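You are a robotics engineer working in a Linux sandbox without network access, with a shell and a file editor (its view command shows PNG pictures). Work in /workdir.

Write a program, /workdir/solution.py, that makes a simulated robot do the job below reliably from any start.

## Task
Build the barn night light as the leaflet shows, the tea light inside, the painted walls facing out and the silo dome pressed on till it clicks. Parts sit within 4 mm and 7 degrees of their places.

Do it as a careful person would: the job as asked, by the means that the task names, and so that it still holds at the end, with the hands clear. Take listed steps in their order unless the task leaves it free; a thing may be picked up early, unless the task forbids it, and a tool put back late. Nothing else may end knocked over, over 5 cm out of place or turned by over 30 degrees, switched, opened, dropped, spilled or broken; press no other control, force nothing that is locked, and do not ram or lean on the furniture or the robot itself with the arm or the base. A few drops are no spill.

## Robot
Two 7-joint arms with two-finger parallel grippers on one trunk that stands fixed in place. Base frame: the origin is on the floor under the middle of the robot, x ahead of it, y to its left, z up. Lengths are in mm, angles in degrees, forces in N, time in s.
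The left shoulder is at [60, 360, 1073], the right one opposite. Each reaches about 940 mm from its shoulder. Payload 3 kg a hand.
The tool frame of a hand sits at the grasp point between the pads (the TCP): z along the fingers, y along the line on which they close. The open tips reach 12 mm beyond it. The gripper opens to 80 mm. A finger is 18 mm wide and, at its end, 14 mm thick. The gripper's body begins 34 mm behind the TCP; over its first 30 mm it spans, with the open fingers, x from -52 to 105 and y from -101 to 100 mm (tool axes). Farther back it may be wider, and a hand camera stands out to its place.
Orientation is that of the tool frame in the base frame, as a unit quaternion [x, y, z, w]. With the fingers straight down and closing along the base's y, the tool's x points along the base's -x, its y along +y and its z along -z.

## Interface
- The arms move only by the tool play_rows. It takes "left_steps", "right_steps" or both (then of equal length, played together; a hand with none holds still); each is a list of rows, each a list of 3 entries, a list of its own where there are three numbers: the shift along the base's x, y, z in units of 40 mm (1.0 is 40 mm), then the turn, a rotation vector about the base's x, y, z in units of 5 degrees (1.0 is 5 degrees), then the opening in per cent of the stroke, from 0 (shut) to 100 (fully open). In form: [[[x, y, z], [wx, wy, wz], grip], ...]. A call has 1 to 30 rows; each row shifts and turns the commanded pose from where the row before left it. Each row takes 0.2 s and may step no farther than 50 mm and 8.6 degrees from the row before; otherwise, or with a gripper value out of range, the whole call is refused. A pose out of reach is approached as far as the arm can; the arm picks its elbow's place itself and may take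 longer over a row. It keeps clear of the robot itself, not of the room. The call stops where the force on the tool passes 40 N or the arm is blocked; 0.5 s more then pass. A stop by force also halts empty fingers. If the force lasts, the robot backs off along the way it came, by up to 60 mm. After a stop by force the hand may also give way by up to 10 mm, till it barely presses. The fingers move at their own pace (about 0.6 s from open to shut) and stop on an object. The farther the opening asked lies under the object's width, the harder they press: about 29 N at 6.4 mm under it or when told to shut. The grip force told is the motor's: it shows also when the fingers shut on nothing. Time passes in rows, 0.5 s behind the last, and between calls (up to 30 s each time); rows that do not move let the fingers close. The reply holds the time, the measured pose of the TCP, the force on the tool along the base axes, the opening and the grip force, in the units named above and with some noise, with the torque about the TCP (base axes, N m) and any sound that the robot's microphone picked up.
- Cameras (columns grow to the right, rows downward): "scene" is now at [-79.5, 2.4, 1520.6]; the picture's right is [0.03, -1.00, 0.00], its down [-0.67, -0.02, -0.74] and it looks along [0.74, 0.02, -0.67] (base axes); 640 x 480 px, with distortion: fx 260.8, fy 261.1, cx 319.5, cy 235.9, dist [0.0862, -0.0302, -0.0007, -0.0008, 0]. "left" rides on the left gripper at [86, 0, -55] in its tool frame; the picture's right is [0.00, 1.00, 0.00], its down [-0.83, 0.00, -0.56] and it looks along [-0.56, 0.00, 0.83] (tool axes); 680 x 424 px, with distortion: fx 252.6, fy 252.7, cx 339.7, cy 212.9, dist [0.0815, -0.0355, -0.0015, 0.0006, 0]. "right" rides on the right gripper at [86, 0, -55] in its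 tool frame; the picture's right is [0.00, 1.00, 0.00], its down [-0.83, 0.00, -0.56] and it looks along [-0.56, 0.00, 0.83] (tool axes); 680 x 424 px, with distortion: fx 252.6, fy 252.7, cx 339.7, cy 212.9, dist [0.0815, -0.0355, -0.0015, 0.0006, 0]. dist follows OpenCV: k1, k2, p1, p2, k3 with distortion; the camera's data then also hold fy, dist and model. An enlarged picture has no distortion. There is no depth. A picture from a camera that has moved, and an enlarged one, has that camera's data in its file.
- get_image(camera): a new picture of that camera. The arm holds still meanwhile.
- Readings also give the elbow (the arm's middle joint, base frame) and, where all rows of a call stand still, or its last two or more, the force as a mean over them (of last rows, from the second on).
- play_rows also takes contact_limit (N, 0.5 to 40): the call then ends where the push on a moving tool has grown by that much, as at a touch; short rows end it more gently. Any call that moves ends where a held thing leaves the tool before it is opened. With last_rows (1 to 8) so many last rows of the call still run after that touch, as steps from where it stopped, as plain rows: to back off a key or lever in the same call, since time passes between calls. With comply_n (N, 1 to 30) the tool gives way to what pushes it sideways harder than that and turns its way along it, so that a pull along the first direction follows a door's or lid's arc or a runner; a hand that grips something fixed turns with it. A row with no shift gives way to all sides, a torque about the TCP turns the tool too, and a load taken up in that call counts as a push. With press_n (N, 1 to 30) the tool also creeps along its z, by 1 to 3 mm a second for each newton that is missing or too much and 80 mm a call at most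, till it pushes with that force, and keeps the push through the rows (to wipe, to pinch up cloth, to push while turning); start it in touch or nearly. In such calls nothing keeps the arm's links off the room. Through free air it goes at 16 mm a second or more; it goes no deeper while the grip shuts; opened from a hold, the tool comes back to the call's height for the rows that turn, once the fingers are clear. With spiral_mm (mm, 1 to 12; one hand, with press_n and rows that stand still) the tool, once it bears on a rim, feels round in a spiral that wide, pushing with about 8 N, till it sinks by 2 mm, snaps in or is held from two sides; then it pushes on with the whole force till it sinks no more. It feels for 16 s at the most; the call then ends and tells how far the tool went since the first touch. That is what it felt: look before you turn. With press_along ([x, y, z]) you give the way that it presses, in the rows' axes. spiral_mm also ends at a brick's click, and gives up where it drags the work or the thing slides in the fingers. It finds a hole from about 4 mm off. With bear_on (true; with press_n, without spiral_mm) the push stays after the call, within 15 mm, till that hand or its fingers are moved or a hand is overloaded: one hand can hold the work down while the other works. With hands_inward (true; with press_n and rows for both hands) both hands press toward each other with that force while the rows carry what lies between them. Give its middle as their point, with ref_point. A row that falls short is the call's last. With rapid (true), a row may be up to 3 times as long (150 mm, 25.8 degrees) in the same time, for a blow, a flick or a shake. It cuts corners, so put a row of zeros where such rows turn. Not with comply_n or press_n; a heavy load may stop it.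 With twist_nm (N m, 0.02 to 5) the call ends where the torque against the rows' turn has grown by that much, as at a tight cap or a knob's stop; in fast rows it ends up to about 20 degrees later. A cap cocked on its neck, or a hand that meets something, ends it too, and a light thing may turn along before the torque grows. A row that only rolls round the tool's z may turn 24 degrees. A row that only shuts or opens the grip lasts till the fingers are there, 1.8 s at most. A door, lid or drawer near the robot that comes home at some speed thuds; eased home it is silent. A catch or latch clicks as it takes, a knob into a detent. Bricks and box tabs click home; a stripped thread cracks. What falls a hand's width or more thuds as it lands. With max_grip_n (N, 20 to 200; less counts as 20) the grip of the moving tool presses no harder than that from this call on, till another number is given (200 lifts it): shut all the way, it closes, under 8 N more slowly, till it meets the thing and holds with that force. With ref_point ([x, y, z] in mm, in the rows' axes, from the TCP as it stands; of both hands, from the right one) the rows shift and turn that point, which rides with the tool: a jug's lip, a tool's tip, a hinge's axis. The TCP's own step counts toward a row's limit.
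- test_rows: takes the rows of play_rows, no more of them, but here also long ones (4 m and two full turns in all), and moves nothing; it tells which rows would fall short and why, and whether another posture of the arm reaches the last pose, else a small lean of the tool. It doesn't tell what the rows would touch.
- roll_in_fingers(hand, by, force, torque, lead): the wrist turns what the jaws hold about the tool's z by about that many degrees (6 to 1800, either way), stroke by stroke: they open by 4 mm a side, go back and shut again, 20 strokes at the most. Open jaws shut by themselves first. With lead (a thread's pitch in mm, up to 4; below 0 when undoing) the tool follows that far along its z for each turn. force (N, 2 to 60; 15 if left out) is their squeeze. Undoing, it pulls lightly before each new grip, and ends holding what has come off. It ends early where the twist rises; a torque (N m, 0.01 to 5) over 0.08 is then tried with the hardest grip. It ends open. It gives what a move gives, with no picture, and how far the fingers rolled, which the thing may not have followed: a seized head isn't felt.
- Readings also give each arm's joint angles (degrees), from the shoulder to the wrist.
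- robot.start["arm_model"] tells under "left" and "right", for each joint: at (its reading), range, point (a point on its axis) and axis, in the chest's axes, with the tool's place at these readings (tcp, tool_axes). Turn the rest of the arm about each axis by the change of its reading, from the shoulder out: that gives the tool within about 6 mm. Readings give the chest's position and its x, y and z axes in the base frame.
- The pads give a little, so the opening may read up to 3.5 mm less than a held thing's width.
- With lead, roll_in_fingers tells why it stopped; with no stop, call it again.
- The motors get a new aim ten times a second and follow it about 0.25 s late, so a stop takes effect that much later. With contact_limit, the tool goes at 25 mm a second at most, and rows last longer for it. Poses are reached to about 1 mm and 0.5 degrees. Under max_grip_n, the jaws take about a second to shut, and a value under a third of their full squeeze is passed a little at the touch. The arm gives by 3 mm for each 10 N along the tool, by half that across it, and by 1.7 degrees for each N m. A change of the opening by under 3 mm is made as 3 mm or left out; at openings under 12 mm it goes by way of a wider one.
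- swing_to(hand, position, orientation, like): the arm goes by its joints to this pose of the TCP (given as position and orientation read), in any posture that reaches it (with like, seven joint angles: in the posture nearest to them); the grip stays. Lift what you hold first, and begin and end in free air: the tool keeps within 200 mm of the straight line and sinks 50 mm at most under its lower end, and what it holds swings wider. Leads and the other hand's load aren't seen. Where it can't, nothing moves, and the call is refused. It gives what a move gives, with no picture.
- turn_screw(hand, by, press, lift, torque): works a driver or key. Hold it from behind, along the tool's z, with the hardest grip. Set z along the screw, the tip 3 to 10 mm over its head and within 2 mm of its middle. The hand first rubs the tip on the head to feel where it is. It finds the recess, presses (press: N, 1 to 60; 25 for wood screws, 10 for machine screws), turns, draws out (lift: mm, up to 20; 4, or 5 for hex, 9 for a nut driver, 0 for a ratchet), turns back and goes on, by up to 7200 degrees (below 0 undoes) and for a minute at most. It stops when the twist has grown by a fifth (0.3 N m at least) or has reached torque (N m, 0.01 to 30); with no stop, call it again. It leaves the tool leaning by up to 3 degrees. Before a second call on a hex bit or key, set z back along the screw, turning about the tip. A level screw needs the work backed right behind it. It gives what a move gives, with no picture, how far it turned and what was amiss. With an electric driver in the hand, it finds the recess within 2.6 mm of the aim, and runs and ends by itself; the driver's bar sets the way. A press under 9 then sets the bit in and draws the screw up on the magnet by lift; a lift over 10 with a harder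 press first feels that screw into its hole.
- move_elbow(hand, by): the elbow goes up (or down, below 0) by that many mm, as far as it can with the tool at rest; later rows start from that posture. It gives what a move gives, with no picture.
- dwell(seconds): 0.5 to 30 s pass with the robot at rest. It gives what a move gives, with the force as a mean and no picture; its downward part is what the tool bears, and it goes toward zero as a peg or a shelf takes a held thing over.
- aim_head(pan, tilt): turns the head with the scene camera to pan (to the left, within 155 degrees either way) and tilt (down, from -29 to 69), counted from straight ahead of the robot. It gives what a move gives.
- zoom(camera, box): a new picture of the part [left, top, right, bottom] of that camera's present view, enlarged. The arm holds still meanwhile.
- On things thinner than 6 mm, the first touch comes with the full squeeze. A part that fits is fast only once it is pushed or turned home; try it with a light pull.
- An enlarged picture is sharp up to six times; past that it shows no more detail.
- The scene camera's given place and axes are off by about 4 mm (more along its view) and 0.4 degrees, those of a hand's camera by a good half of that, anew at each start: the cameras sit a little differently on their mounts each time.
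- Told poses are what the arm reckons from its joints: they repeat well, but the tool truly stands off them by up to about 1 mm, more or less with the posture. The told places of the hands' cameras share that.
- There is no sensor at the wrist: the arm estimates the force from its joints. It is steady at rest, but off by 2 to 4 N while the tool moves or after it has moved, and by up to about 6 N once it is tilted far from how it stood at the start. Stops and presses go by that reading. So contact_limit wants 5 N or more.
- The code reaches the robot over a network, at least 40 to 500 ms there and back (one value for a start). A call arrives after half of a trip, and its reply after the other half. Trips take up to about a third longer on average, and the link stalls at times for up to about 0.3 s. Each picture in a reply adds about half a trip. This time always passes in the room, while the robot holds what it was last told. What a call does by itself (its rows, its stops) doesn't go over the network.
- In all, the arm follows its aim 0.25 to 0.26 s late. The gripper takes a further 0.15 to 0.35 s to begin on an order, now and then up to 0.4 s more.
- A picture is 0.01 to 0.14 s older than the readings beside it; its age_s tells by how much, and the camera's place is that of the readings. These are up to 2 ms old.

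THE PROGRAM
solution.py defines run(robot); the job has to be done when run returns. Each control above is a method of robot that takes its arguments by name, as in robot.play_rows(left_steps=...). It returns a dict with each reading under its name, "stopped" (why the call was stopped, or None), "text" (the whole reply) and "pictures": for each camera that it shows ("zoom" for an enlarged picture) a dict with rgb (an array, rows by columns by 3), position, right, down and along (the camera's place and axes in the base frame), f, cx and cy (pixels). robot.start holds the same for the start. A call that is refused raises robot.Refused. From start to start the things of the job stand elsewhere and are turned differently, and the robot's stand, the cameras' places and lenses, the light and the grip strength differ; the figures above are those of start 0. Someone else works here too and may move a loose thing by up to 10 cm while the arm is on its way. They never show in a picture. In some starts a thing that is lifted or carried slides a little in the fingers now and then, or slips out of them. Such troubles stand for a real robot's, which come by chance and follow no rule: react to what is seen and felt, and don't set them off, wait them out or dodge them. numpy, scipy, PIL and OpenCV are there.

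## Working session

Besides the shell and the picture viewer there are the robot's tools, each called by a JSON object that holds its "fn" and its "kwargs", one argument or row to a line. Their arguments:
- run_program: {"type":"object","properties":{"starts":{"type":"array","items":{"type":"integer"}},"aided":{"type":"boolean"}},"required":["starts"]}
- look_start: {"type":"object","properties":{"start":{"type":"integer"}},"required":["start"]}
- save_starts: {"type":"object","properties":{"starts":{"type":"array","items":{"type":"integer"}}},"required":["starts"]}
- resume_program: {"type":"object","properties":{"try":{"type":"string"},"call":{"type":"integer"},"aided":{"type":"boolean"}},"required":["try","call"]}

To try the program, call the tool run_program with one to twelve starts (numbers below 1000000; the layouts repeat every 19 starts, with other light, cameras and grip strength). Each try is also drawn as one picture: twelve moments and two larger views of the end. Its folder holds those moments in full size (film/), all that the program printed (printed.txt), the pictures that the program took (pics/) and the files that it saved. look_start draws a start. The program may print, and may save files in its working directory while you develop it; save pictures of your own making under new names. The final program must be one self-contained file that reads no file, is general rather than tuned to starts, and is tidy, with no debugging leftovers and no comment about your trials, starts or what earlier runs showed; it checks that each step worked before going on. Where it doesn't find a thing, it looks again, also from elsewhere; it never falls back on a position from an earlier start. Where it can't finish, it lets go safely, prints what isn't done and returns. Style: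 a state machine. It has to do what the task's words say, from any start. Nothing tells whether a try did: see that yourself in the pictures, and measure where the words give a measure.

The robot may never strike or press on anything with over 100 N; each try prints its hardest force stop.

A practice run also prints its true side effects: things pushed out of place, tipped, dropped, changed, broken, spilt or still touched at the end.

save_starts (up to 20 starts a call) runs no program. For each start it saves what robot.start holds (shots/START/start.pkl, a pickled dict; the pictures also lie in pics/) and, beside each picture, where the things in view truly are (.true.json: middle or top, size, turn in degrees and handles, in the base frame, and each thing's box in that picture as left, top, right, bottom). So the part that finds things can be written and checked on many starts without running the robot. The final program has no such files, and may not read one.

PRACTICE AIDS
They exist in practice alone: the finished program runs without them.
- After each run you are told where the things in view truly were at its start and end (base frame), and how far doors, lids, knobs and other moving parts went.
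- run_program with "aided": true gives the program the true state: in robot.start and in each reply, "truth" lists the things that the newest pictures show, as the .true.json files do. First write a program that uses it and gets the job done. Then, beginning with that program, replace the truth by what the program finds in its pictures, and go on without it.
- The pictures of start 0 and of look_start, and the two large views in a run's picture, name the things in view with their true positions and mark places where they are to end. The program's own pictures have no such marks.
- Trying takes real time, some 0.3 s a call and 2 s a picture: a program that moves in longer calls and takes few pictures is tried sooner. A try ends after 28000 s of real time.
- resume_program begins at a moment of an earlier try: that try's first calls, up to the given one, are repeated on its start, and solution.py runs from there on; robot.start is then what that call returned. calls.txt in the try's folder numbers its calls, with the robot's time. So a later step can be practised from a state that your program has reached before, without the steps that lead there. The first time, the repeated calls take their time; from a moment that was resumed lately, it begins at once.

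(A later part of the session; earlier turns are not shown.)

```bash
cd /workdir && cat src/4_bench.py
```

```text
# ------------------------------------------------------ the bench and its plan

TABLE_HEIGHT = 740.0
UPRIGHT_REACH = 786.0       # from the shoulder, with the fingers straight down and some to spare
LOOK_HEIGHT = 60.0          # of the hand over a grasp when it looks
MEETING = (700, 0, 1085)    # where the hands pass a part
PICTURE = np.array([680, 424])


def flat(pose):
    return np.array([*pose[:2, 3], yaw_of(pose)])


def spots(places, points):
    """Where points (k, 2) of a thing lie when it stands at places (..., x y yaw)."""
    turned = np.exp(1j * np.radians(places[..., None, 2])) * (np.array(points) @ (1, 1j))
    return places[..., None, :2] + np.stack([turned.real, turned.imag], -1)


def footprint(size):
    return oblong(0, 0, *size[:2])


def outside(places, size, points):
    """How far the nearest of the points (..., k, 2) lies outside a slab at these places."""
    local = ((points - places[..., None, :2]) @ (1, 1j)) * np.exp(-1j * np.radians(places[..., None, 2]))
    over = np.stack([abs(local.real), abs(local.imag)], -1) - size[:2]
    return (norm(np.maximum(over, 0)) + np.minimum(over.max(-1), 0)).min(-1)


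def between(boards, racks):
    return np.minimum(outside(boards, BOARD_SIZE, spots(racks, footprint(RACK_SIZE))),
                      outside(racks, RACK_SIZE, spots(boards, footprint(BOARD_SIZE))))


def cheapest(plans, count=None):
    return sorted((plan for plan in plans if plan and plan.cost < np.inf), key=lambda plan: plan.cost)[:count]


def girth(thing):
    return norm(thing.corners()[:, :2] - thing.middle()[:2]).max()


def levelled(thing):
    """The thing's pose without the slight errors in tilt and height that a fit leaves in what rests flat."""
    upright = max(np.vstack([thing.pose[:3, :3].T, -thing.pose[:3, :3].T]), key=lambda axis: axis[2])
    tilt = np.degrees(np.cross(upright, UP)) * (angle(upright, UP) < 2.5)
    pose = shift(*thing.middle()) @ turn(*tilt) @ shift(*-thing.middle()) @ thing.pose
    lowest = apply(pose, thing.shape.corners)[:, 2].min()
    rise = min((TABLE_HEIGHT + level - lowest for level in (0, RACK_SIZE[2], BOARD_SIZE[2])), key=abs)
    return raised(pose, rise * (abs(rise) < 2))


@dataclass
class Plan:
    """A grasp that suits both ends of a move."""
    arm: Arm
    grasp: Grasp
    cost: float
    first: int = 0          # how far a round part counts as turned where it is taken,
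    last: int = 0           # and how far it is turned in its place
    then: "Plan" = None     # how the other hand takes the part over

    @property
    def hold(self):
        return turn(z=self.first) @ self.grasp.pose


@dataclass
class Haul:
    """A slide of the board or the rack over the table, by something that stands in it."""
    base: Thing
    handles: list
    way: np.ndarray         # x, y and yaw along it

    @property
    def size(self):
        return BOARD_SIZE if self.base.shape is BOARD else RACK_SIZE

    @property
    def goal(self):
        return shift(*self.way[-1, :2], self.base.pose[2, 3]) @ turn(z=self.way[-1, 2])


class Bench:
    """What is known of the table and its things, and the ways to look at and reach them."""

    def __init__(self, robot):
        self.robot = robot
        self.arms = self.left, self.right = Arm(robot, "left"), Arm(robot, "right")
        self.board, self.rack = Thing("board", BOARD), Thing("rack", RACK)
        self.steps = leaflet(self.board, self.rack)
        self.things = [self.board, self.rack] + [step.part for step in self.steps]
        self.colour = np.zeros(3)
        self.scene_error = np.eye(4)
        self.front_edge = self.overview = self.rack_home = None
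        self.calibrated = False

    def known(self):
        return [thing for thing in self.things if thing.known]

    def loose(self):
        return [thing for thing in self.known()[2:] if thing.carrier is None]

    def missing(self):
        return sorted((thing for thing in self.things if thing.local is None), key=lambda t: -t.shape.radius)

    def top(self):
        return max([thing.corners()[:, 2].max() for thing in self.known()] + [TABLE_HEIGHT + 120])

    # Getting about.

    def travel(self, arm, goal, opening=None):
        """Up, across above everything, and down to the goal."""
        carried = [t for t in arm.hand + self.known() if t.rides_on(arm.palm)]
        points = apply(inv(arm.pose), np.vstack([t.corners() for t in carried]))
        hang = max(-(points @ pose[2, :3]).min() for pose in [arm.pose] + arm.line(arm.pose, goal))
        track = np.linspace(arm.pose[:2, 3], goal[:2, 3], 20)
        tops = [t.corners()[:, 2].max() for t in self.known()
                if t not in carried and norm(track - t.middle()[:2]).min() < 150 + girth(t)]
        level = max(max(tops + [TABLE_HEIGHT + 75]) + 28 + hang, min(arm.pose[2, 3], goal[2, 3]))
        up, over = (raised(pose, max(level - pose[2, 3], 0)) for pose in (arm.pose, goal))
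        if up[2, 3] > arm.pose[2, 3] + 3:
            arm.move((up, FAST))
        arm.raise_elbow()
        arm.move((over, FAST), opening=opening)
        if over[2, 3] > goal[2, 3] + 1:
            arm.move((goal, 2 * STEADY))

    def rest(self, but=None):
        """Takes the arms out of the way and out of the scene camera's view."""
        for arm in self.arms:
            if arm is not but and norm(arm.pose[:3, 3] - arm.rest[:3, 3]) > 20:
                if self.board.known:
                    self.travel(arm, arm.rest)
                arm.swing_to_rest()

    # Looking.

    def view(self, picture, camera):
        hands = [piece for arm in self.arms for piece in make_hand(arm.pose, arm.opening)]
        return View(picture, camera, self.things + hands, TABLE_HEIGHT, self.colour)

    def look(self, arm, points=None):
        """A picture from the hand, enlarged on the points if there are any."""
        low, high = np.zeros(2), PICTURE
        if points is not None:
            local = apply(inv(arm.pose @ arm.mount), points)
            pixels = PICTURE / 2 + 260 * local[:, :2] / np.maximum(local[:, 2:], 1)
            size = PICTURE * np.clip(((np.ptp(pixels, axis=0) + 50) / PICTURE).max(), 0.3, 1)
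            low = np.clip((pixels.min(0) + pixels.max(0) - size) / 2, 0, PICTURE - size)
            high = low + size
        picture = self.robot.zoom(camera=arm.side, box=[int(v) for v in (*low, *high)])["pictures"]["zoom"]
        arm.palm.pose = camera_of(picture) @ inv(arm.told_mount)
        return self.view(picture, arm.pose @ arm.mount)

    @staticmethod
    def aimed(arm, target, bearing, height):
        """The pose with this bearing and height from which the camera looks at the target, or near it."""
        camera = shift(z=height) @ bearing @ arm.mount
        seen = camera[:3, 3] + camera[:3, 2] * (target[2] - camera[2, 3]) / camera[2, 2]
        pose = shift(*(target - seen)[:2], height) @ bearing
        while arm.posture(pose)[0] < 30:
            pose[:2, 3] += 5 * unit(arm.shoulder[:2] - pose[:2, 3])
        return pose

    def viewpoints(self, arm, thing):
        """Poses of the hand for looking at the thing, those that show most of it first."""
        def merit(pose):
            blank = {"rgb": np.zeros((*PICTURE[::-1], 3)), "f": 500, "cx": PICTURE[0] / 2, "cy": PICTURE[1] / 2}
            view = View(blank, pose @ arm.mount, self.things, TABLE_HEIGHT, self.colour)
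            contrast = np.minimum(norm(view.edges([thing])[2]) - 30, 40).clip(0).sum()
            return contrast / (150 + abs(arm.posture(pose)[2] - arm.posture(arm.pose)[2]))

        poses = [self.aimed(arm, thing.middle(), turn(z=side) @ DOWN, self.top() + 45) for side in range(-150, 180, 30)]
        return sorted((pose for pose in poses if arm.strain(pose) < 1), key=merit, reverse=True)

    def survey(self):
        """Finds the table and all that stands on it with the scene camera."""
        self.rest()
        self.robot.aim_head(pan=2, tilt=42)
        picture = self.robot.zoom(camera="scene", box=[160, 120, 480, 360])["pictures"]["zoom"]
        view = self.overview = self.view(picture, self.scene_error @ camera_of(picture))
        if self.front_edge is None:
            self.find_table(view)
        for thing in self.known():
            if not (thing.carrier or thing.astray or self.settle(view, thing, 6, 0)):
                thing.lose()
        for thing in self.missing():
            if not thing.astray:
                self.search(view, thing)

    def sweep(self, thing):
        """Looks for the thing with the hands' cameras, from where it last was outward. True if it is found."""
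        last = apply(thing.last_pose, thing.shape.middle)[:2]
        for site in [last] + sorted(grid((620, 800), range(-500, 600, 200)), key=lambda site: norm(site - last)):
            if self.locate(thing, site) and (norm(thing.middle()[:2] - site) < 50
                                             or self.locate(thing, thing.middle()[:2])):
                return True
        return False

    def locate(self, thing, site):
        """Looks at the site from three sides for the thing, however it lies."""
        arm, site, views = self.left if site[1] > -60 else self.right, np.append(site, TABLE_HEIGHT + 15), []
        self.rest(but=arm)
        for side in (50, -60, -140):
            pose = self.aimed(arm, site, turn(z=side * arm.sign) @ turn(y=12) @ DOWN, 990)
            if arm.strain(pose) < 1:
                self.travel(arm, pose, 80)
                views.append(self.look(arm, site + max(85, thing.shape.radius) * grid((-1, 1), (-1, 1), [0])))
        thing.local = None
        if thing.shape in (BOARD, RACK):
            views[0].balance()
            self.search(views[0], thing)
            return thing.known
        for other in self.known():
            if other.carrier is self.rack:      # a knock may have left it leaning in its slot
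                refine(views, other, (0, 0.3, 0, 5, 0, 0), 8, 0.6)
            elif other.shape in (BOARD, RACK):
                refine(views, other, (2, 2, 0, 0, 0, 0.5), 3, 0.6)
        thing.astray = True
        likely = [thing.last_pose] + [pose for step in self.steps if step.part is thing for pose in step.haunts]
        found = best_fit(views, thing, likely + tumbles(views, thing, site, self.on_table)[:20])
        thing.local = levelled(thing) if found else None
        return found

    def find_table(self, view):
        xs, ys = np.arange(400, 1000, 2.0), np.arange(-400, 400, 10.0)
        pixels = view.project(np.stack(np.meshgrid(xs, ys, TABLE_HEIGHT), -1)[:, :, 0])
        colours = view.sample(view.rgb, pixels)
        top = colours[:, xs > 580].reshape(-1, 3).astype(float)
        self.colour[:] = np.median(top, 0)
        for _ in range(5):
            self.colour[:] = top[np.argsort(norm(top - self.colour))[:len(top) // 2]].mean(0)
        bare = (norm(unit(colours) - unit(self.colour)) < 0.06) & (norm(colours) > 0.75 * norm(self.colour))
        begins = xs[(gaussian_filter1d(bare * 1.0, 2, axis=1) > 0.5).argmax(1)]
        self.front_edge = least_squares(lambda line: np.polyval(line, ys) - begins,
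                                        [0, np.median(begins)], loss="cauchy", f_scale=3).x

    def on_table(self, points):
        """How far behind the table's front edge the points (..., 2) lie."""
        return points[..., 0] - np.polyval(self.front_edge, points[..., 1])

    @staticmethod
    def settle(view, thing, reach, rise=1.0):
        """Fits a thing that rests near where it is thought to be."""
        before = thing.pose
        slab = thing.shape in (BOARD, RACK)
        spread = (reach, reach, rise * slab, 0, 0, 0 if thing.shape in ROUND else 60 * reach / thing.shape.radius)
        if not thing.astray:
            thing.pose = raised(before, TABLE_HEIGHT - thing.corners()[:, 2].min())
        match = fit([view], thing, spread, reach, shift(*thing.middle()))
        if thing.shape is CUPOLA and norm(view.eye - thing.middle()) < 300:     # only its louvres tell its front
            first = thing.pose
            thing.pose = first @ turn(z=90 if yaw_of(first) < -90 else -90)
            other = fit([view], thing, spread, 2, shift(*thing.middle()))
            if (other.share - 0.5) * other.count > (match.share - 0.5) * match.count + 5:
                match = other
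            else:
                thing.pose = first
        found = match.good(0.42 if slab else 0.55)
        if not found:
            thing.pose = before
        return found

    def search(self, view, thing):
        """Looks for a thing all over a picture."""
        yaws = {BOARD: range(-150, -29, 6), RACK: range(-138, -41, 6), ROOF: range(-180, 0, 10),
                CUPOLA: range(-120, -30, 30)}.get(thing.shape, [-90])
        stances = [shift(z=TABLE_HEIGHT - thing.shape.corners[:, 2].min()) @ turn(z=yaw) for yaw in yaws]
        thing.carrier = thing.local = best = None
        best_share = 0.62
        for thing.local in view.guesses(thing.shape, stances, 6):
            match = fit([view], thing, (10, 10, 0, 0, 0, 15 * (len(yaws) > 1)), 12)
            if match.share > best_share and match.count > 50 and all(
                    gap(thing, other) > -3 for other in self.known() if not other.rides_on(thing)):
                best, best_share = thing.pose, match.share
        thing.local = best

    def calibrate_hand(self, arm):
        """Finds how the hand's camera sits on its mount, from views of the board from all sides."""
        self.rest(but=arm)
        views = []
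        for side in (-110, -55, 0, 55) if arm is self.left else (110, 55, 0, -55):
            target = apply(self.board.pose, (-50 * arm.sign, -30, 0))
            self.travel(arm, self.aimed(arm, target, turn(z=side) @ turn(y=18) @ DOWN, target[2] + 180), 80)
            view = self.look(arm)
            if any(refine([view], self.board, (reach / 2, reach / 2, 4, 0.7, 0.7, 3), reach, 0.6) for reach in (16, 36)):
                views.append((arm.pose, inv(view.camera) @ self.board.pose))
        if len(views) < 3:
            raise Trouble(f"the {arm.side} camera does not find the board")

        def mount_and_board(x):
            return arm.told_mount @ motion(x[:6]), shift(*x[6:9]) @ turn(z=x[9])

        def errors(x):
            mount, board = mount_and_board(x)
            seen = [six_of(inv(board) @ tool @ mount @ shown) / (0.4, 0.4, 0.4, 0.1, 0.1, 0.06)
                    for tool, shown in views]
            level = (x[8] - TABLE_HEIGHT - BOARD_SIZE[2]) / 0.5
            return np.r_[np.ravel(seen), x[:6] / (2.5, 2.5, 2.5, 0.3, 0.3, 0.3), level]

        start = np.r_[np.zeros(6), self.board.pose[:3, 3], yaw_of(self.board.pose)]
        arm.mount, self.board.pose = mount_and_board(least_squares(errors, start, loss="soft_l1", f_scale=2).x)

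    def calibrate_scene(self):
        """Shifts the scene camera so that it sees the board where the hands have found it."""
        measured = self.board.pose
        if not any(refine([self.overview], self.board, (reach, reach, 10, 0, 0, 2), reach, 0.6) for reach in (14, 36)):
            raise Trouble("the board has moved")
        self.scene_error = measured @ inv(self.board.pose)
        self.board.pose, self.front_edge, self.calibrated = measured, None, True

    # Choosing grasps.

    def crowding(self, tool, opening, part):
        """How tight it is for the hand on its way down to this pose: 0 if free, inf if it would touch."""
        cost = 0.0
        for height in (0, 20, 50):
            hand = make_hand(backed(tool, height), opening)
            lowest = [piece.corners()[:, 2].min() - TABLE_HEIGHT for piece in hand]
            rooms = np.array([gap(piece, thing, 9) for piece in hand for thing in self.known()
                              if thing is not part or piece is hand[0]] + [lowest[0] - 3])
            if rooms.min() < 1 or min(lowest) < 1.5:
                return np.inf
            cost = max(cost, 4 * (np.maximum(1 - rooms / 9, 0) ** 2).sum())
        return cost

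    def plan(self, mover, part, choices, start, goal, turns=(0,), arms=None):
        """The best grasp of `part` that takes `mover` from start to goal, either of them with any of the turns."""
        rest, hold = mover.local, inv(mover.pose) @ part.pose

        def in_reach(arm, grasp, pose):
            tools = [pose @ turn(z=by) @ hold @ grasp.pose for by in turns]
            return sorted((cost, by) for cost, by in zip(map(arm.effort, tools), turns) if cost < np.inf)

        def clearest(grasp, pose, ranked, bound):
            best = None
            for cost, by in ranked:
                if cost < bound - 0.3:
                    mover.pose = pose @ turn(z=by)
                    cost += self.crowding(part.pose @ grasp.pose, grasp.opening, part)
                    if cost < bound:
                        bound, best = cost, by
            return bound, best

        options = [(arm, grasp, in_reach(arm, grasp, start), in_reach(arm, grasp, goal))
                   for arm in arms or self.arms for grasp in choices]
        options = sorted((o for o in options if o[2] and o[3]), key=lambda o: o[1].cost + o[2][0][0] + o[3][0][0])
        best, bound = None, 1e3
        for arm, grasp, starts, ends in options:
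            start_cost, first = clearest(grasp, start, starts, bound - grasp.cost - ends[0][0])
            end_cost, last = clearest(grasp, goal, ends, bound - grasp.cost - start_cost)
            if first is not None and last is not None:
                bound = grasp.cost + start_cost + end_cost
                best = Plan(arm, grasp, bound, first, last)
        mover.local = rest
        return best

    # Turning a fallen part upright, by passing it from hand to hand.

    @staticmethod
    def slips_on(part, grasp, *ways):
        """Whether the hand can come along its fingers, and from these ways, and shut with only its pads touching."""
        alone = Thing(part.name, part.shape, None, np.eye(4))
        hands = [make_hand(grasp.pose, grasp.width + 3)] + [
            make_hand(shift(*back * way) @ grasp.pose, grasp.opening - 2)
            for back in (12, 30) for way in (-grasp.pose[:3, 2], *ways)]
        return grasp.cost < np.inf and grasp.width < 75 and all(
            gap(piece, alone, 4) > (3 if piece.shape is PALM else 0.3) for hand in hands for piece in hand)

    def pickups(self, part):
        """The pinches that take up the part as it lies, with the fingertips just clear of what it lies on."""
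        for pose in PINCHES[part.shape]:
            tool = part.pose @ pose
            lean = norm(lean_of(tool))
            if lean > 62 or abs(tool[2, 1]) > 0.6:
                continue
            fingers = make_hand(tool, pinch(part.shape, pose).width + 4)[1:]
            room = min([finger.corners()[:, 2].min() - TABLE_HEIGHT for finger in fingers]
                       + [gap(finger, slab) for finger in fingers for slab in (self.board, self.rack)])
            way = (inv(part.pose) @ backed(tool, 1) - pose)[:3, 3]
            for rise in np.unique(np.maximum(1.6 - room, (0, 4, 7.5))):
                grasp = pinch(part.shape, shift(*rise * way) @ pose)
                tool = part.pose @ grasp.pose
                if min(arm.effort(tool) for arm in self.arms) < np.inf and self.slips_on(part, grasp, way):
                    cost = grasp.cost + lean / 30 + max(self.crowding(tool, o, part) for o in (grasp.width, grasp.opening))
                    yield from (Plan(arm, grasp, cost + arm.effort(tool)) for arm in self.arms)

    def meeting(self, giver, taker):
        """How awkward a handover is, and the part's pose for it, with the hands pointing down and inward."""
        left, right = [plan.hold[:3, 2] for plan in (giver, taker)][::giver.arm.sign]
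        if giver.arm is taker.arm or angle(left, right) < 85:
            return np.inf, None
        frame = shift(*(giver.hold + taker.hold)[:3, 3] / 2)
        across, up = unit(right - left), unit(1e-4 * giver.hold[:3, 0] - left - right)
        frame[:3, :3] = np.column_stack([np.cross(across, up), across, up])
        poses = [shift(*MEETING) @ turn(y=pitch) @ inv(frame) for pitch in (0, -25)]
        cost, k = min((sum(plan.arm.strain(pose @ plan.hold) for plan in (giver, taker)), k) for k, pose in enumerate(poses))
        for backs in (0, 0), (0, 30), (30, 0):
            if cost < np.inf:
                hands = [make_hand(plan.hold @ shift(z=-back), plan.grasp.opening) for plan, back in zip((giver, taker), backs)]
                room = min(gap(a, b) for a, b in itertools.product(*hands))
                cost += (15 - room) ** 2 / 80 if room > 4 else np.inf
        return cost + 3 + angle(left, right) / 90, poses[k]

    def handovers(self, givers, takers):
        """Those of the givers that can pass the part on, each with the best of the takers to follow it."""
        takers = cheapest(takers)
        for giver in givers:
            best, bound = None, np.inf
            for taker in takers:
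                cost = taker.cost + self.meeting(giver, taker)[0] if taker.cost + 5 < bound else np.inf
                if cost < bound:
                    best, bound = taker, cost
            yield Plan(giver.arm, giver.grasp, giver.cost + bound, then=best)

    def relay(self, step, starts):
        """The best plan that leads from one of the starts, over as few handovers as will do, to the step's place."""
        part, starts = step.part, cheapest(starts, 14)
        holds = [pinch(part.shape, pose) for pose in PINCHES[part.shape][::2]]
        holds = [replace(grasp, cost=1 + 2 * grasp.cost) for grasp in holds if grasp.cost < 2 and self.slips_on(part, grasp)]
        steep = [grasp for grasp in holds if norm(lean_of(grasp.pose)) < 62 and abs(grasp.pose[2, 1]) < 0.1
                 and norm(apply(grasp.pose, PAD_MIDDLE * UP)[:2]) < 1 and len(step.turns) == 1]
        takers = [replace(plan, first=by) for arm in self.arms for choices in (step.choices, steep)
                  for plan in cheapest((self.plan(part, part, [grasp], step.release, step.release, step.turns, [arm])
                                        for grasp in choices), 8) for by in step.turns[::2]]
        for _ in range(3):
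            plans = cheapest(self.handovers(starts, takers))
            if plans or not starts:
                break
            takers += list(self.handovers([Plan(arm, grasp, grasp.cost) for grasp in holds for arm in self.arms], takers))
        return plans[0] if plans else None

    # Bringing the board and the rack into reach.

    def overreach(self, arm, points):
        return norm(points - arm.shoulder[:2]).max(-1) - UPRIGHT_REACH

    def haul_for(self, part):
        """The haul that has to come before this part, if any."""
        if self.rack_home is None:
            self.rack_home = flat(self.rack.pose) + (-8, 24, 0)     # a little room for the board
        if part.shape is TEA_LIGHT:
            return None
        return self.rack_haul() or (self.board_haul() if part.shape is GABLE else None)

    def best_haul(self, base, handles, ways, costs):
        """The cheapest of the ways (n, k, 3) on which the board and the rack stay apart."""
        board, rack = (ways, flat(self.rack.pose)) if base is self.board else (flat(self.board.pose), ways)
        room = between(board, rack)
        costs = costs + 40 * np.maximum(np.minimum(room[:, 0] - 1, 14) - room.min(1), 0)
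        costs += 10 * np.maximum(14 - room[:, -1], 0) + 0.1 * norm((ways[:, -1] - ways[:, 0]) * (1, 1, 4))
        way = ways[costs.argmin()]
        return Haul(base, handles, way) if norm((way[-1] - way[0]) * (1, 1, 3)) > 7 else None

    def rack_haul(self):
        """The rack comes forward while its plates are out of reach, and then goes back."""
        parts = [thing for thing in self.things if thing.carrier is self.rack]
        if not parts:
            return None
        here, slots = flat(self.rack.pose), [part.local[:2, 3] for part in parts]
        ends = self.rack_home + grid(np.arange(-200, 1, 4), np.arange(0, 41, 4), [0])
        too_far = self.overreach(self.left, spots(ends, slots))
        if self.overreach(self.left, spots(self.rack_home, slots)) < 0:
            ends, too_far = self.rack_home[None], np.zeros(1)
            if norm((here - self.rack_home) * (1, 1, 1.5)) < 14:
                return None
        elif self.overreach(self.left, spots(here, slots)) < 4:
            return None
        handles = sorted(parts, key=lambda part: (part.shape is not SUNFLOWER, abs(part.local[0, 3])))
        costs = 10 * np.maximum(too_far + 6, 0)
        return self.best_haul(self.rack, handles, np.linspace(here, ends, 9, axis=1), costs)

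    def board_haul(self):
        """The board comes by its dowel till the front gable can go in, and by that gable the rest of the way."""
        gable = self.steps[1].part
        steered = gable.carrier is self.board
        far_points = [(-35, 66), (-150, 58), (142, 58), (170, -14)] if steered else [(-35, -22)]

        def misfits(places):
            too_far = self.overreach(self.left, spots(places, far_points))
            overhang = 5 - self.on_table(spots(places, [(-134, -66), (94, -66)])).min(-1)
            if not steered:
                return np.stack([too_far, overhang], -1)
            return np.stack([too_far, overhang, 8 - between(places, self.rack_home),
                             self.overreach(self.right, spots(places, [DOWEL[:2]]))], -1)

        here = flat(self.board.pose)
        if misfits(here).max() < 4:
            return None
        if steered:
            ends = grid(np.arange(560, 760, 4), np.arange(-100, 240, 5), np.arange(-126, -70, 2))
            ends = ends[np.argsort(misfits(ends).max(1))[:4000]]
            ways = np.linspace(here, ends, 9, axis=1)
        else:
            ways = self.trailing(here, grid(np.arange(-160, 61, 4), np.arange(-80, 121, 4)))
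        corners = self.on_table(spots(ways[:, -1], footprint(BOARD_SIZE))).min(1)
        misfit = misfits(ways[:, -1])
        costs = (10 * np.maximum(misfit, 0) + np.maximum(misfit + 12, 0) ** 2 / 8).sum(1)
        return self.best_haul(self.board, [gable if steered else self.board], ways,
                              costs + 0.5 * np.maximum(10 - corners, 0))

    @staticmethod
    def trailing(here, pulls):
        """The ways of the board when its dowel is pulled by so much; it swings as it follows."""
        friction_radius, stages = 125, 8
        ways = [np.tile(here, (len(pulls), 1))]
        for _ in range(stages):
            dowel = spots(ways[-1], [DOWEL[:2]])[:, 0]
            lever, pull = dowel - ways[-1][:, :2], pulls / stages
            swing = (lever[:, 0] * pull[:, 1] - lever[:, 1] * pull[:, 0]) / (friction_radius ** 2 + norm(lever) ** 2)
            at_dowel = np.c_[dowel + pull, ways[-1][:, 2] + np.degrees(swing)]
            ways.append(np.c_[spots(at_dowel, [-DOWEL[:2]])[:, 0], at_dowel[:, 2]])
        return np.stack(ways, 1)

    def in_the_way(self, haul):
        """The loose things that a haul would push or hem in."""
        def hindered(thing):
            room = outside(haul.way, haul.size, thing.corners()[:, :2])
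            return room.min() < min(room[0] - 3, 25) or (thing.shape is CUPOLA and room[-1] < min(room[0], 60))
        return [thing for thing in self.loose() if hindered(thing)]

    def free_places(self, thing, haul=None):
        """Poses on bare table, to the right of the work, in which the thing could wait; nearest first."""
        places = np.stack(np.meshgrid(*SEARCHED, TABLE_HEIGHT), -1)[:, :, 0]
        pixels = self.overview.project(places)
        bare = (self.overview.sample(self.overview.likeness(self.colour), pixels) > 0.4) & self.overview.shows(pixels)
        bare = cv2.medianBlur(bare.astype(np.uint8), 3)
        points = places[::3, ::3, :2].reshape(-1, 2)
        room = 4 * cv2.distanceTransform(bare, cv2.DIST_L2, 3)[::3, ::3].ravel() + 25
        room = np.minimum(room, self.on_table(points) + 20)
        for other in self.loose():
            room = np.minimum(room, norm(points - other.middle()[:2]) - girth(other))
        slabs = [(flat(self.board.pose)[None], BOARD_SIZE), (flat(self.rack.pose)[None], RACK_SIZE)]
        for way, size in slabs + ([(haul.way, haul.size)] if haul else []):
            room = np.minimum(room, outside(way[:, None], size, points[:, None]).min(0) - 25)
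        room -= girth(thing)
        cost = (norm(points - thing.middle()[:2]) + 3 * np.maximum(points[:, 1] + 240, 0)
                + 6 * np.maximum(60 - room, 0))
        fit = np.flatnonzero((room > 38) & (self.overreach(self.right, points[:, None]) < -20))
        return [shift(*points[k], TABLE_HEIGHT) @ turn(z=-90) for k in fit[np.argsort(cost[fit])]]
```

```bash
cd /workdir && cat src/3_arm.py
```

```text
# --------------------------------------------------------------------- moving

DOWN = turn(y=180)          # the tool with its fingers straight down
PAD_MIDDLE = 3.5            # ahead of the TCP
PAD = np.array([point for point in grid(range(-8, 9), [0], range(-5, 12)) if abs(point).sum() < 18])
FAST, STEADY, SLOW, CREEP = 32.0, 12.0, 2.5, 0.45      # mm a row


class Trouble(Exception):
    """Something did not go as planned; the job looks afresh and goes on."""


def lean_of(pose):
    """The rotation vector that tips a tool from straight down to this pose."""
    axis = np.cross(-UP, pose[:3, 2])
    return unit(axis) * np.degrees(np.arctan2(norm(axis), -pose[2, 2]))


def twist_of(pose):
    return yaw_of(turn(*-lean_of(pose)) @ pose @ DOWN)


def raised(pose, by):
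    return shift(z=by) @ pose


def backed(tool, by):
    """The tool drawn back as steeply as its pads can slide along what is between them."""
    return shift(*by * unit(UP - tool[2, 1] * tool[:3, 1])) @ tool


def make_hand(pose, opening):
    palm = Thing("hand", PALM, None, pose)
    return [palm] + [Thing("finger", FINGER, palm, turn(z=side) @ shift(y=opening / 2)) for side in (0, 180)]


class Arm:
    """One arm with its hand and its camera."""

    def __init__(self, robot, side):
        start = robot.start
        self.robot, self.side, self.sign = robot, side, 1 if side == "left" else -1
        self.shoulder = np.add(start["chest position"], start["arm_model"][side]["point"][0])
        self.hand = make_hand(DOWN, 0)
        self.palm = self.hand[0]
        self.clicked = False
        self.aim = DOWN         # the pose last asked for, from which the next rows count
        self.read(start)
        self.grip = min(self.opening, 80.0)
        self.told_mount = inv(self.pose) @ camera_of(start["pictures"][side])
        self.mount = self.told_mount
        self.rest = shift(430, 520 * self.sign, 1050) @ DOWN

    @property
    def pose(self):
        return self.palm.pose

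    def read(self, reply):
        pose = shift(*reply[f"{self.side}_position"])
        pose[:3, :3] = Rotation.from_quat(reply[f"{self.side}_orientation"]).as_matrix()
        self.palm.pose = pose
        lag = six_of(inv(self.aim) @ pose)
        followed = not reply.get("stopped") and norm(lag[:3]) < 1.6 and norm(lag[3:]) < 0.7
        self.aim = self.aim @ motion(lag / 4) if followed else pose
        self.opening, self.joints = reply[f"{self.side}_opening"], reply[f"{self.side}_joint angles"]
        for finger, model in zip(self.hand[1:], make_hand(pose, self.opening)[1:]):
            finger.local = model.local
        self.force = reply[f"{self.side}_wrist_force"]
        self.clicked |= any(sound in str(reply.get("heard")) for sound in ("snap", "click"))

    def holds(self, width):
        return -4.5 < self.opening - width < 1.5

    def posture(self, pose):
        """With the elbow up at this pose: the reach to spare, the wrist's bend and roll, the forearm's swivel."""
        upper_arm, lower_arm, elbow_kink = 326.6, 392.8, np.radians(12.1)
        along = pose[:3, 2]
        to_flange = pose[:3, 3] - 207 * along - self.shoulder
        forearm = unit(to_flange)
        for _ in range(3):
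            crank = unit((forearm @ along) * along - forearm)
            to_wrist = to_flange + 88 * crank
            length = norm(to_wrist)
            cosine = (length ** 2 + lower_arm ** 2 - upper_arm ** 2) / (2 * length * lower_arm)
            rise = np.arcsin(to_wrist[2] / length) - np.arccos(min(cosine, 1)) - elbow_kink
            forearm = np.append(np.cos(rise) * unit(to_wrist[:2]), np.sin(rise))
        bent, down = (unit(way - (way @ forearm) * forearm) for way in (along, -UP))
        roll = self.sign * np.degrees(np.arctan2(pose[:3, 1] @ crank, pose[:3, 0] @ crank))
        return upper_arm + lower_arm - length, angle(forearm, along), wrap(roll + 45) - 45, angle(bent, down)

    def strain(self, pose):
        """How near a pose is to the arm's limits: 0 if it is easy, inf if it is beyond them."""
        spare, bend, roll, swivel = self.posture(pose)
        margins = np.array([spare - 4, bend - 14, 156 - abs(roll + 45), 130 - swivel])
        if margins.min() < 0:
            return np.inf
        return 3 * (np.maximum(1 - margins / 22, 0) ** 2).sum()

    def effort(self, tool):
        """The strain of working at this pose and of coming to it from above."""
        above = raised(tool, 1000 - tool[2, 3]) if tool[2, 3] < 900 else tool
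        return max(self.strain(tool), self.strain(above) / 2) + abs(self.posture(tool)[2]) / 150

    def line(self, start, goal, step=FAST):
        """One pose a row from start to goal, turning the way that the wrist can."""
        roll = self.sign * (self.posture(goal)[2] - self.posture(start)[2])
        twist = wrap(twist_of(goal) - twist_of(start) - roll) + roll
        way, tipping = goal[:3, 3] - start[:3, 3], lean_of(goal) - lean_of(start)
        count = int(np.ceil(max(norm(way) / step, np.hypot(twist, norm(tipping)) / 7, 1)))
        paces = np.r_[0.25, 0.6, np.ones(count - 1), 0.6, 0.25] if step > SLOW else np.ones(count)
        return [shift(*start[:3, 3] + t * way) @ turn(*lean_of(start) + t * tipping)
                @ turn(z=twist_of(start) + t * twist) @ DOWN for t in np.cumsum(paces) / paces.sum()]

    def move(self, *legs, opening=None, touch=None):
        """Goes through the legs, each (pose, mm a row). True if a touch of that force ended it."""
        poses = [self.aim]
        for goal, step in legs:
            poses += self.line(poses[-1], goal, step)
        if opening is not None:
            self.grip = opening
        places = np.round([pose[:3, 3] for pose in poses], 1)       # the robot counts in tenths of a mm
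        rows = [[(way / 40).tolist(), (six_of(b @ inv(a))[3:] / 5).tolist(), self.grip / 0.8]
                for way, a, b in zip(np.diff(places, axis=0), poses, poses[1:])]
        limit = {"contact_limit": touch} if touch else {}
        for first in range(0, len(rows), 30):
            reply = self.robot.play_rows(**{f"{self.side}_steps": rows[first:first + 30]}, **limit)
            self.aim = poses[min(first + 30, len(rows))]
            self.read(reply)
            if reply["stopped"]:
                if touch and "force" in reply["stopped"]:
                    return True
                raise Trouble(reply["stopped"])
        return False

    def push(self, force):
        """Pushes down till something clicks or the force is reached, and eases off again."""
        depth = 0
        while not self.clicked and self.force[2] < force and depth < 24:
            self.move((raised(self.aim, -2), CREEP))
            depth += 2
        self.move((raised(self.aim, max(depth - 2, 0)), SLOW / 2))

        self.grip = opening
        rows = [[[0, 0, 0], [0, 0, 0], opening / 0.8]] * 2
        self.read(self.robot.play_rows(**{f"{self.side}_steps": rows}))

    def raise_elbow(self):
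        if abs(self.joints[2]) > 25:
            self.read(self.robot.move_elbow(hand=self.side, by=300))

    def swing_to_rest(self):
        self.read(self.robot.swing_to(hand=self.side, position=self.rest[:3, 3].tolist(),
                                      orientation=[0, 1, 0, 0], like=[-23, -10, 0, 135, 0, 55, -23]))


# --------------------------------------------------------------- the leaflet


@dataclass
class Grasp:
    pose: np.ndarray        # the tool in the part's frame
    width: float
    cost: float
    margin: float = 12.0

    @property
    def opening(self):
        return min(self.width + self.margin, 80)


def grasps(width, heights, ways=(0, 180), leans=(0, 6, 13, 20, 28, 36), at=(0, 0)):
    """Grasps with the pads' middle at one of the heights, of which the first is best.

    Way 0 closes along the part's y; the tool leans about the line on which it closes.
    """
    return [Grasp(shift(*at, height) @ turn(z=way) @ turn(y=lean) @ DOWN @ shift(z=-PAD_MIDDLE),
                  width, abs(lean) / 20 + rank / 2)
            for rank, height in enumerate(heights) for way in ways
            for lean in sorted({side * lean for lean in leans for side in (-1, 1)})]


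ANY_TURN = tuple(range(0, 360, 15))
GRASPS = {
    TEA_LIGHT: grasps(36, (14.5, 16), (0,)),
    GABLE: grasps(8, (80,), leans=(0, 10, 20)),
    WALL: grasps(8, (45, 48.5), leans=(0,)),
    ROOF: grasps(22, (61, 62.5), (90, -90), (0, 10, 20, 28, 36, 44, 52, 60)),
    CUPOLA: grasps(34, (21.5,), (0, 90, 180, -90)),
    HEART: grasps(8, (20, 24)),
    WHITE_RING: grasps(46, (26,), (0,), (0, 10, 20)),
    RED_RING: grasps(46, (26,), (0,), (0, 10, 20)),
    DOME: grasps(49, (11.5, 13), (0,)),
    SUNFLOWER: grasps(8, (42,)),
    PINE: grasps(8, (60, 68)),
    FENCE: grasps(56, (23, 28), (90, -90)) + grasps(8, (28,)),
    BOARD: grasps(10, (78, 88), ANY_TURN, (0, 15, 28, 40, 50), DOWEL[:2]),
}


def pinches(across, *spots):
    """Poses of the tool all round the line that runs this way through each of the spots (x, z) and its mirror."""
    return [shift(x, 0, z) @ across @ grasp.pose for x, z in sorted(set(mirrored(*spots)))
            for grasp in grasps(0, (0,), leans=range(0, 181, 15))]


WIDTH, THICKNESS, HEIGHT = turn(z=90), turn(), turn(x=90)
PINCHES = {     # ways to take up a part that has fallen, and to hold it between two handovers
    GABLE: pinches(WIDTH, (0, -10.5), (0, 89)) + pinches(THICKNESS, (0, 80), (35, 13), (35, 48), (0, 5)),
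    WALL: (pinches(WIDTH, (0, -10.5)) + pinches(HEIGHT, (0, 22.5), (14, 22.5), (35, 27))
           + pinches(THICKNESS, (0, 45), (30, 10), (31, 46), (0, 2))),
    HEART: pinches(WIDTH, (0, 23), (0, 0)) + pinches(HEIGHT, (0, 10)) + pinches(THICKNESS, (0, 22), (0, -3)),
    SUNFLOWER: pinches(WIDTH, (0, 42), (0, 0)) + pinches(HEIGHT, (0, 24)) + pinches(THICKNESS, (0, 44), (0, -1)),
    PINE: pinches(WIDTH, (0, 1), (0, 14), (0, 34), (0, 53)) + pinches(THICKNESS, (0, 62), (6, 22), (0, -1)),
    FENCE: (pinches(WIDTH, (0, 3), (0, 23), (0, -10.5)) + pinches(HEIGHT, (7.5, 14))
            + pinches(THICKNESS, (0, 28), (21, 24), (19, 3), (0, -1))),
    CUPOLA: pinches(WIDTH, (0, 9), (0, 26)) + pinches(THICKNESS, (0, 9), (0, 26)) + pinches(HEIGHT, (0, 14)),
    ROOF: pinches(WIDTH, (0, 61)),
    **{shape: [pose for way in range(0, 180, 15) for pose in pinches(turn(z=way), (0, height))]
       for shape, height in zip(ROUND, (8, 10, 10, 5))},
}


def pinch(shape, pose):
    """The grasp that shutting the fingers at this pose gives. It costs the more, the less the pads get hold of."""
    eyes = apply(pose, [(0, -1e4, 0), (0, 1e4, 0)])
    depths = np.array([shape.cast(eye, unit(apply(pose, PAD) - eye))[0] for eye in eyes])
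    nearest = depths.min(1)
    area = (depths < nearest[:, None] + 2.5).all(0).sum()
    if area < 10:
        return Grasp(pose, 0, np.inf)
    return Grasp(pose @ shift(y=(nearest[0] - nearest[1]) / 2), 2e4 - nearest.sum(), 100 / area, 8)


@dataclass(eq=False)
class Step:
    """A part and where it goes."""
    part: Thing
    base: Thing             # None for the table
    seat: np.ndarray        # on the base
    entries: tuple = (TAB,)     # heights over the seat at which the part enters something tight
    short: float = 0.0      # the hand has no room to take it lower than this
    tip: float = 0.0        # it is tipped by this much about its x on the way in
    choices: list = None    # of grasps
    clicks: bool = False

    def __post_init__(self):
        self.origin = Thing("origin", self.part.shape, self.part.carrier, self.part.local)
        self.choices = self.choices or GRASPS[self.part.shape]
        self.turns = ANY_TURN if self.part.shape in ROUND else (0,)

    @property
    def haunts(self):
        """The snug places into which the part may drop."""
        return [place.pose for place in (self.origin, Thing("seat", self.part.shape, self.base, self.seat)) if place.known]

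    @property
    def goal(self):
        return self.base.pose @ self.seat if self.base else self.seat

    @property
    def release(self):
        """The part's pose where the hand lets go of it."""
        return self.goal @ shift(z=(self.short - TAB) / 2) @ turn(x=self.tip) @ shift(z=(self.short + TAB) / 2)

    def nearly_done(self):
        """Whether the part is in its place but for a press."""
        off = inv(self.goal) @ self.part.pose
        askew = angle(off[:3, 2], UP) if self.part.shape in ROUND else norm(six_of(off)[3:])
        return norm(off[:2, 3]) < 2.5 and off[2, 3] < 8 and askew < 7


def leaflet(board, rack):
    """The kit's parts in the order in which they go on."""
    def racked(name, shape, x, y):
        return Thing(name, shape, rack, shift(x, y))

    def on_dowel(name, shape, height):
        over = DOWEL[2] - height
        return Step(Thing(name, shape), board, shift(*DOWEL[:2], height), (over,), max(over - 60.5, 0),
                    clicks=shape is DOME)

    roof, cupola = Thing("roof", ROOF), Thing("cupola", CUPOLA)
    between_gables = (62, 58, 54, TAB)
    return [
        Step(Thing("tea light", TEA_LIGHT), board, shift(*BARN, -3), (3,)),
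        Step(racked("front gable", GABLE, 64, 105.5), board, shift(-35, -22)),
        Step(racked("back gable", GABLE, -64, 105.5), board, shift(-35, 66) @ turn(z=180)),
        Step(racked("left wall", WALL, -64, 35), board, shift(-79, 22) @ turn(z=-90), between_gables),
        Step(racked("right wall", WALL, 64, 35), board, shift(9, 22) @ turn(z=90), between_gables,
             short=5.0, tip=-3.0, choices=grasps(8, (55,), leans=(0,))),
        Step(roof, board, shift(*BARN, 48), (10, 6)),
        Step(cupola, roof, shift(z=65)),
        Step(racked("heart", HEART, 0, -100), cupola, shift(z=28)),
        on_dowel("lower white ring", WHITE_RING, 0),
        on_dowel("red ring", RED_RING, 30),
        on_dowel("upper white ring", WHITE_RING, 60),
        on_dowel("dome", DOME, 90),
        Step(racked("left sunflower", SUNFLOWER, -32, -35), board, shift(-125, -12)),
        Step(racked("right sunflower", SUNFLOWER, 32, -35), board, shift(128, -14)),
        Step(racked("right pine", PINE, 100, -35), board, shift(134, 58)),
        Step(racked("left pine", PINE, -100, -35), board, shift(-128, 58)),
        Step(racked("left fence", FENCE, 82, -100), board, shift(-115, -66)),
        Step(racked("right fence", FENCE, -82, -100), board, shift(75, -66)),
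    ]
```

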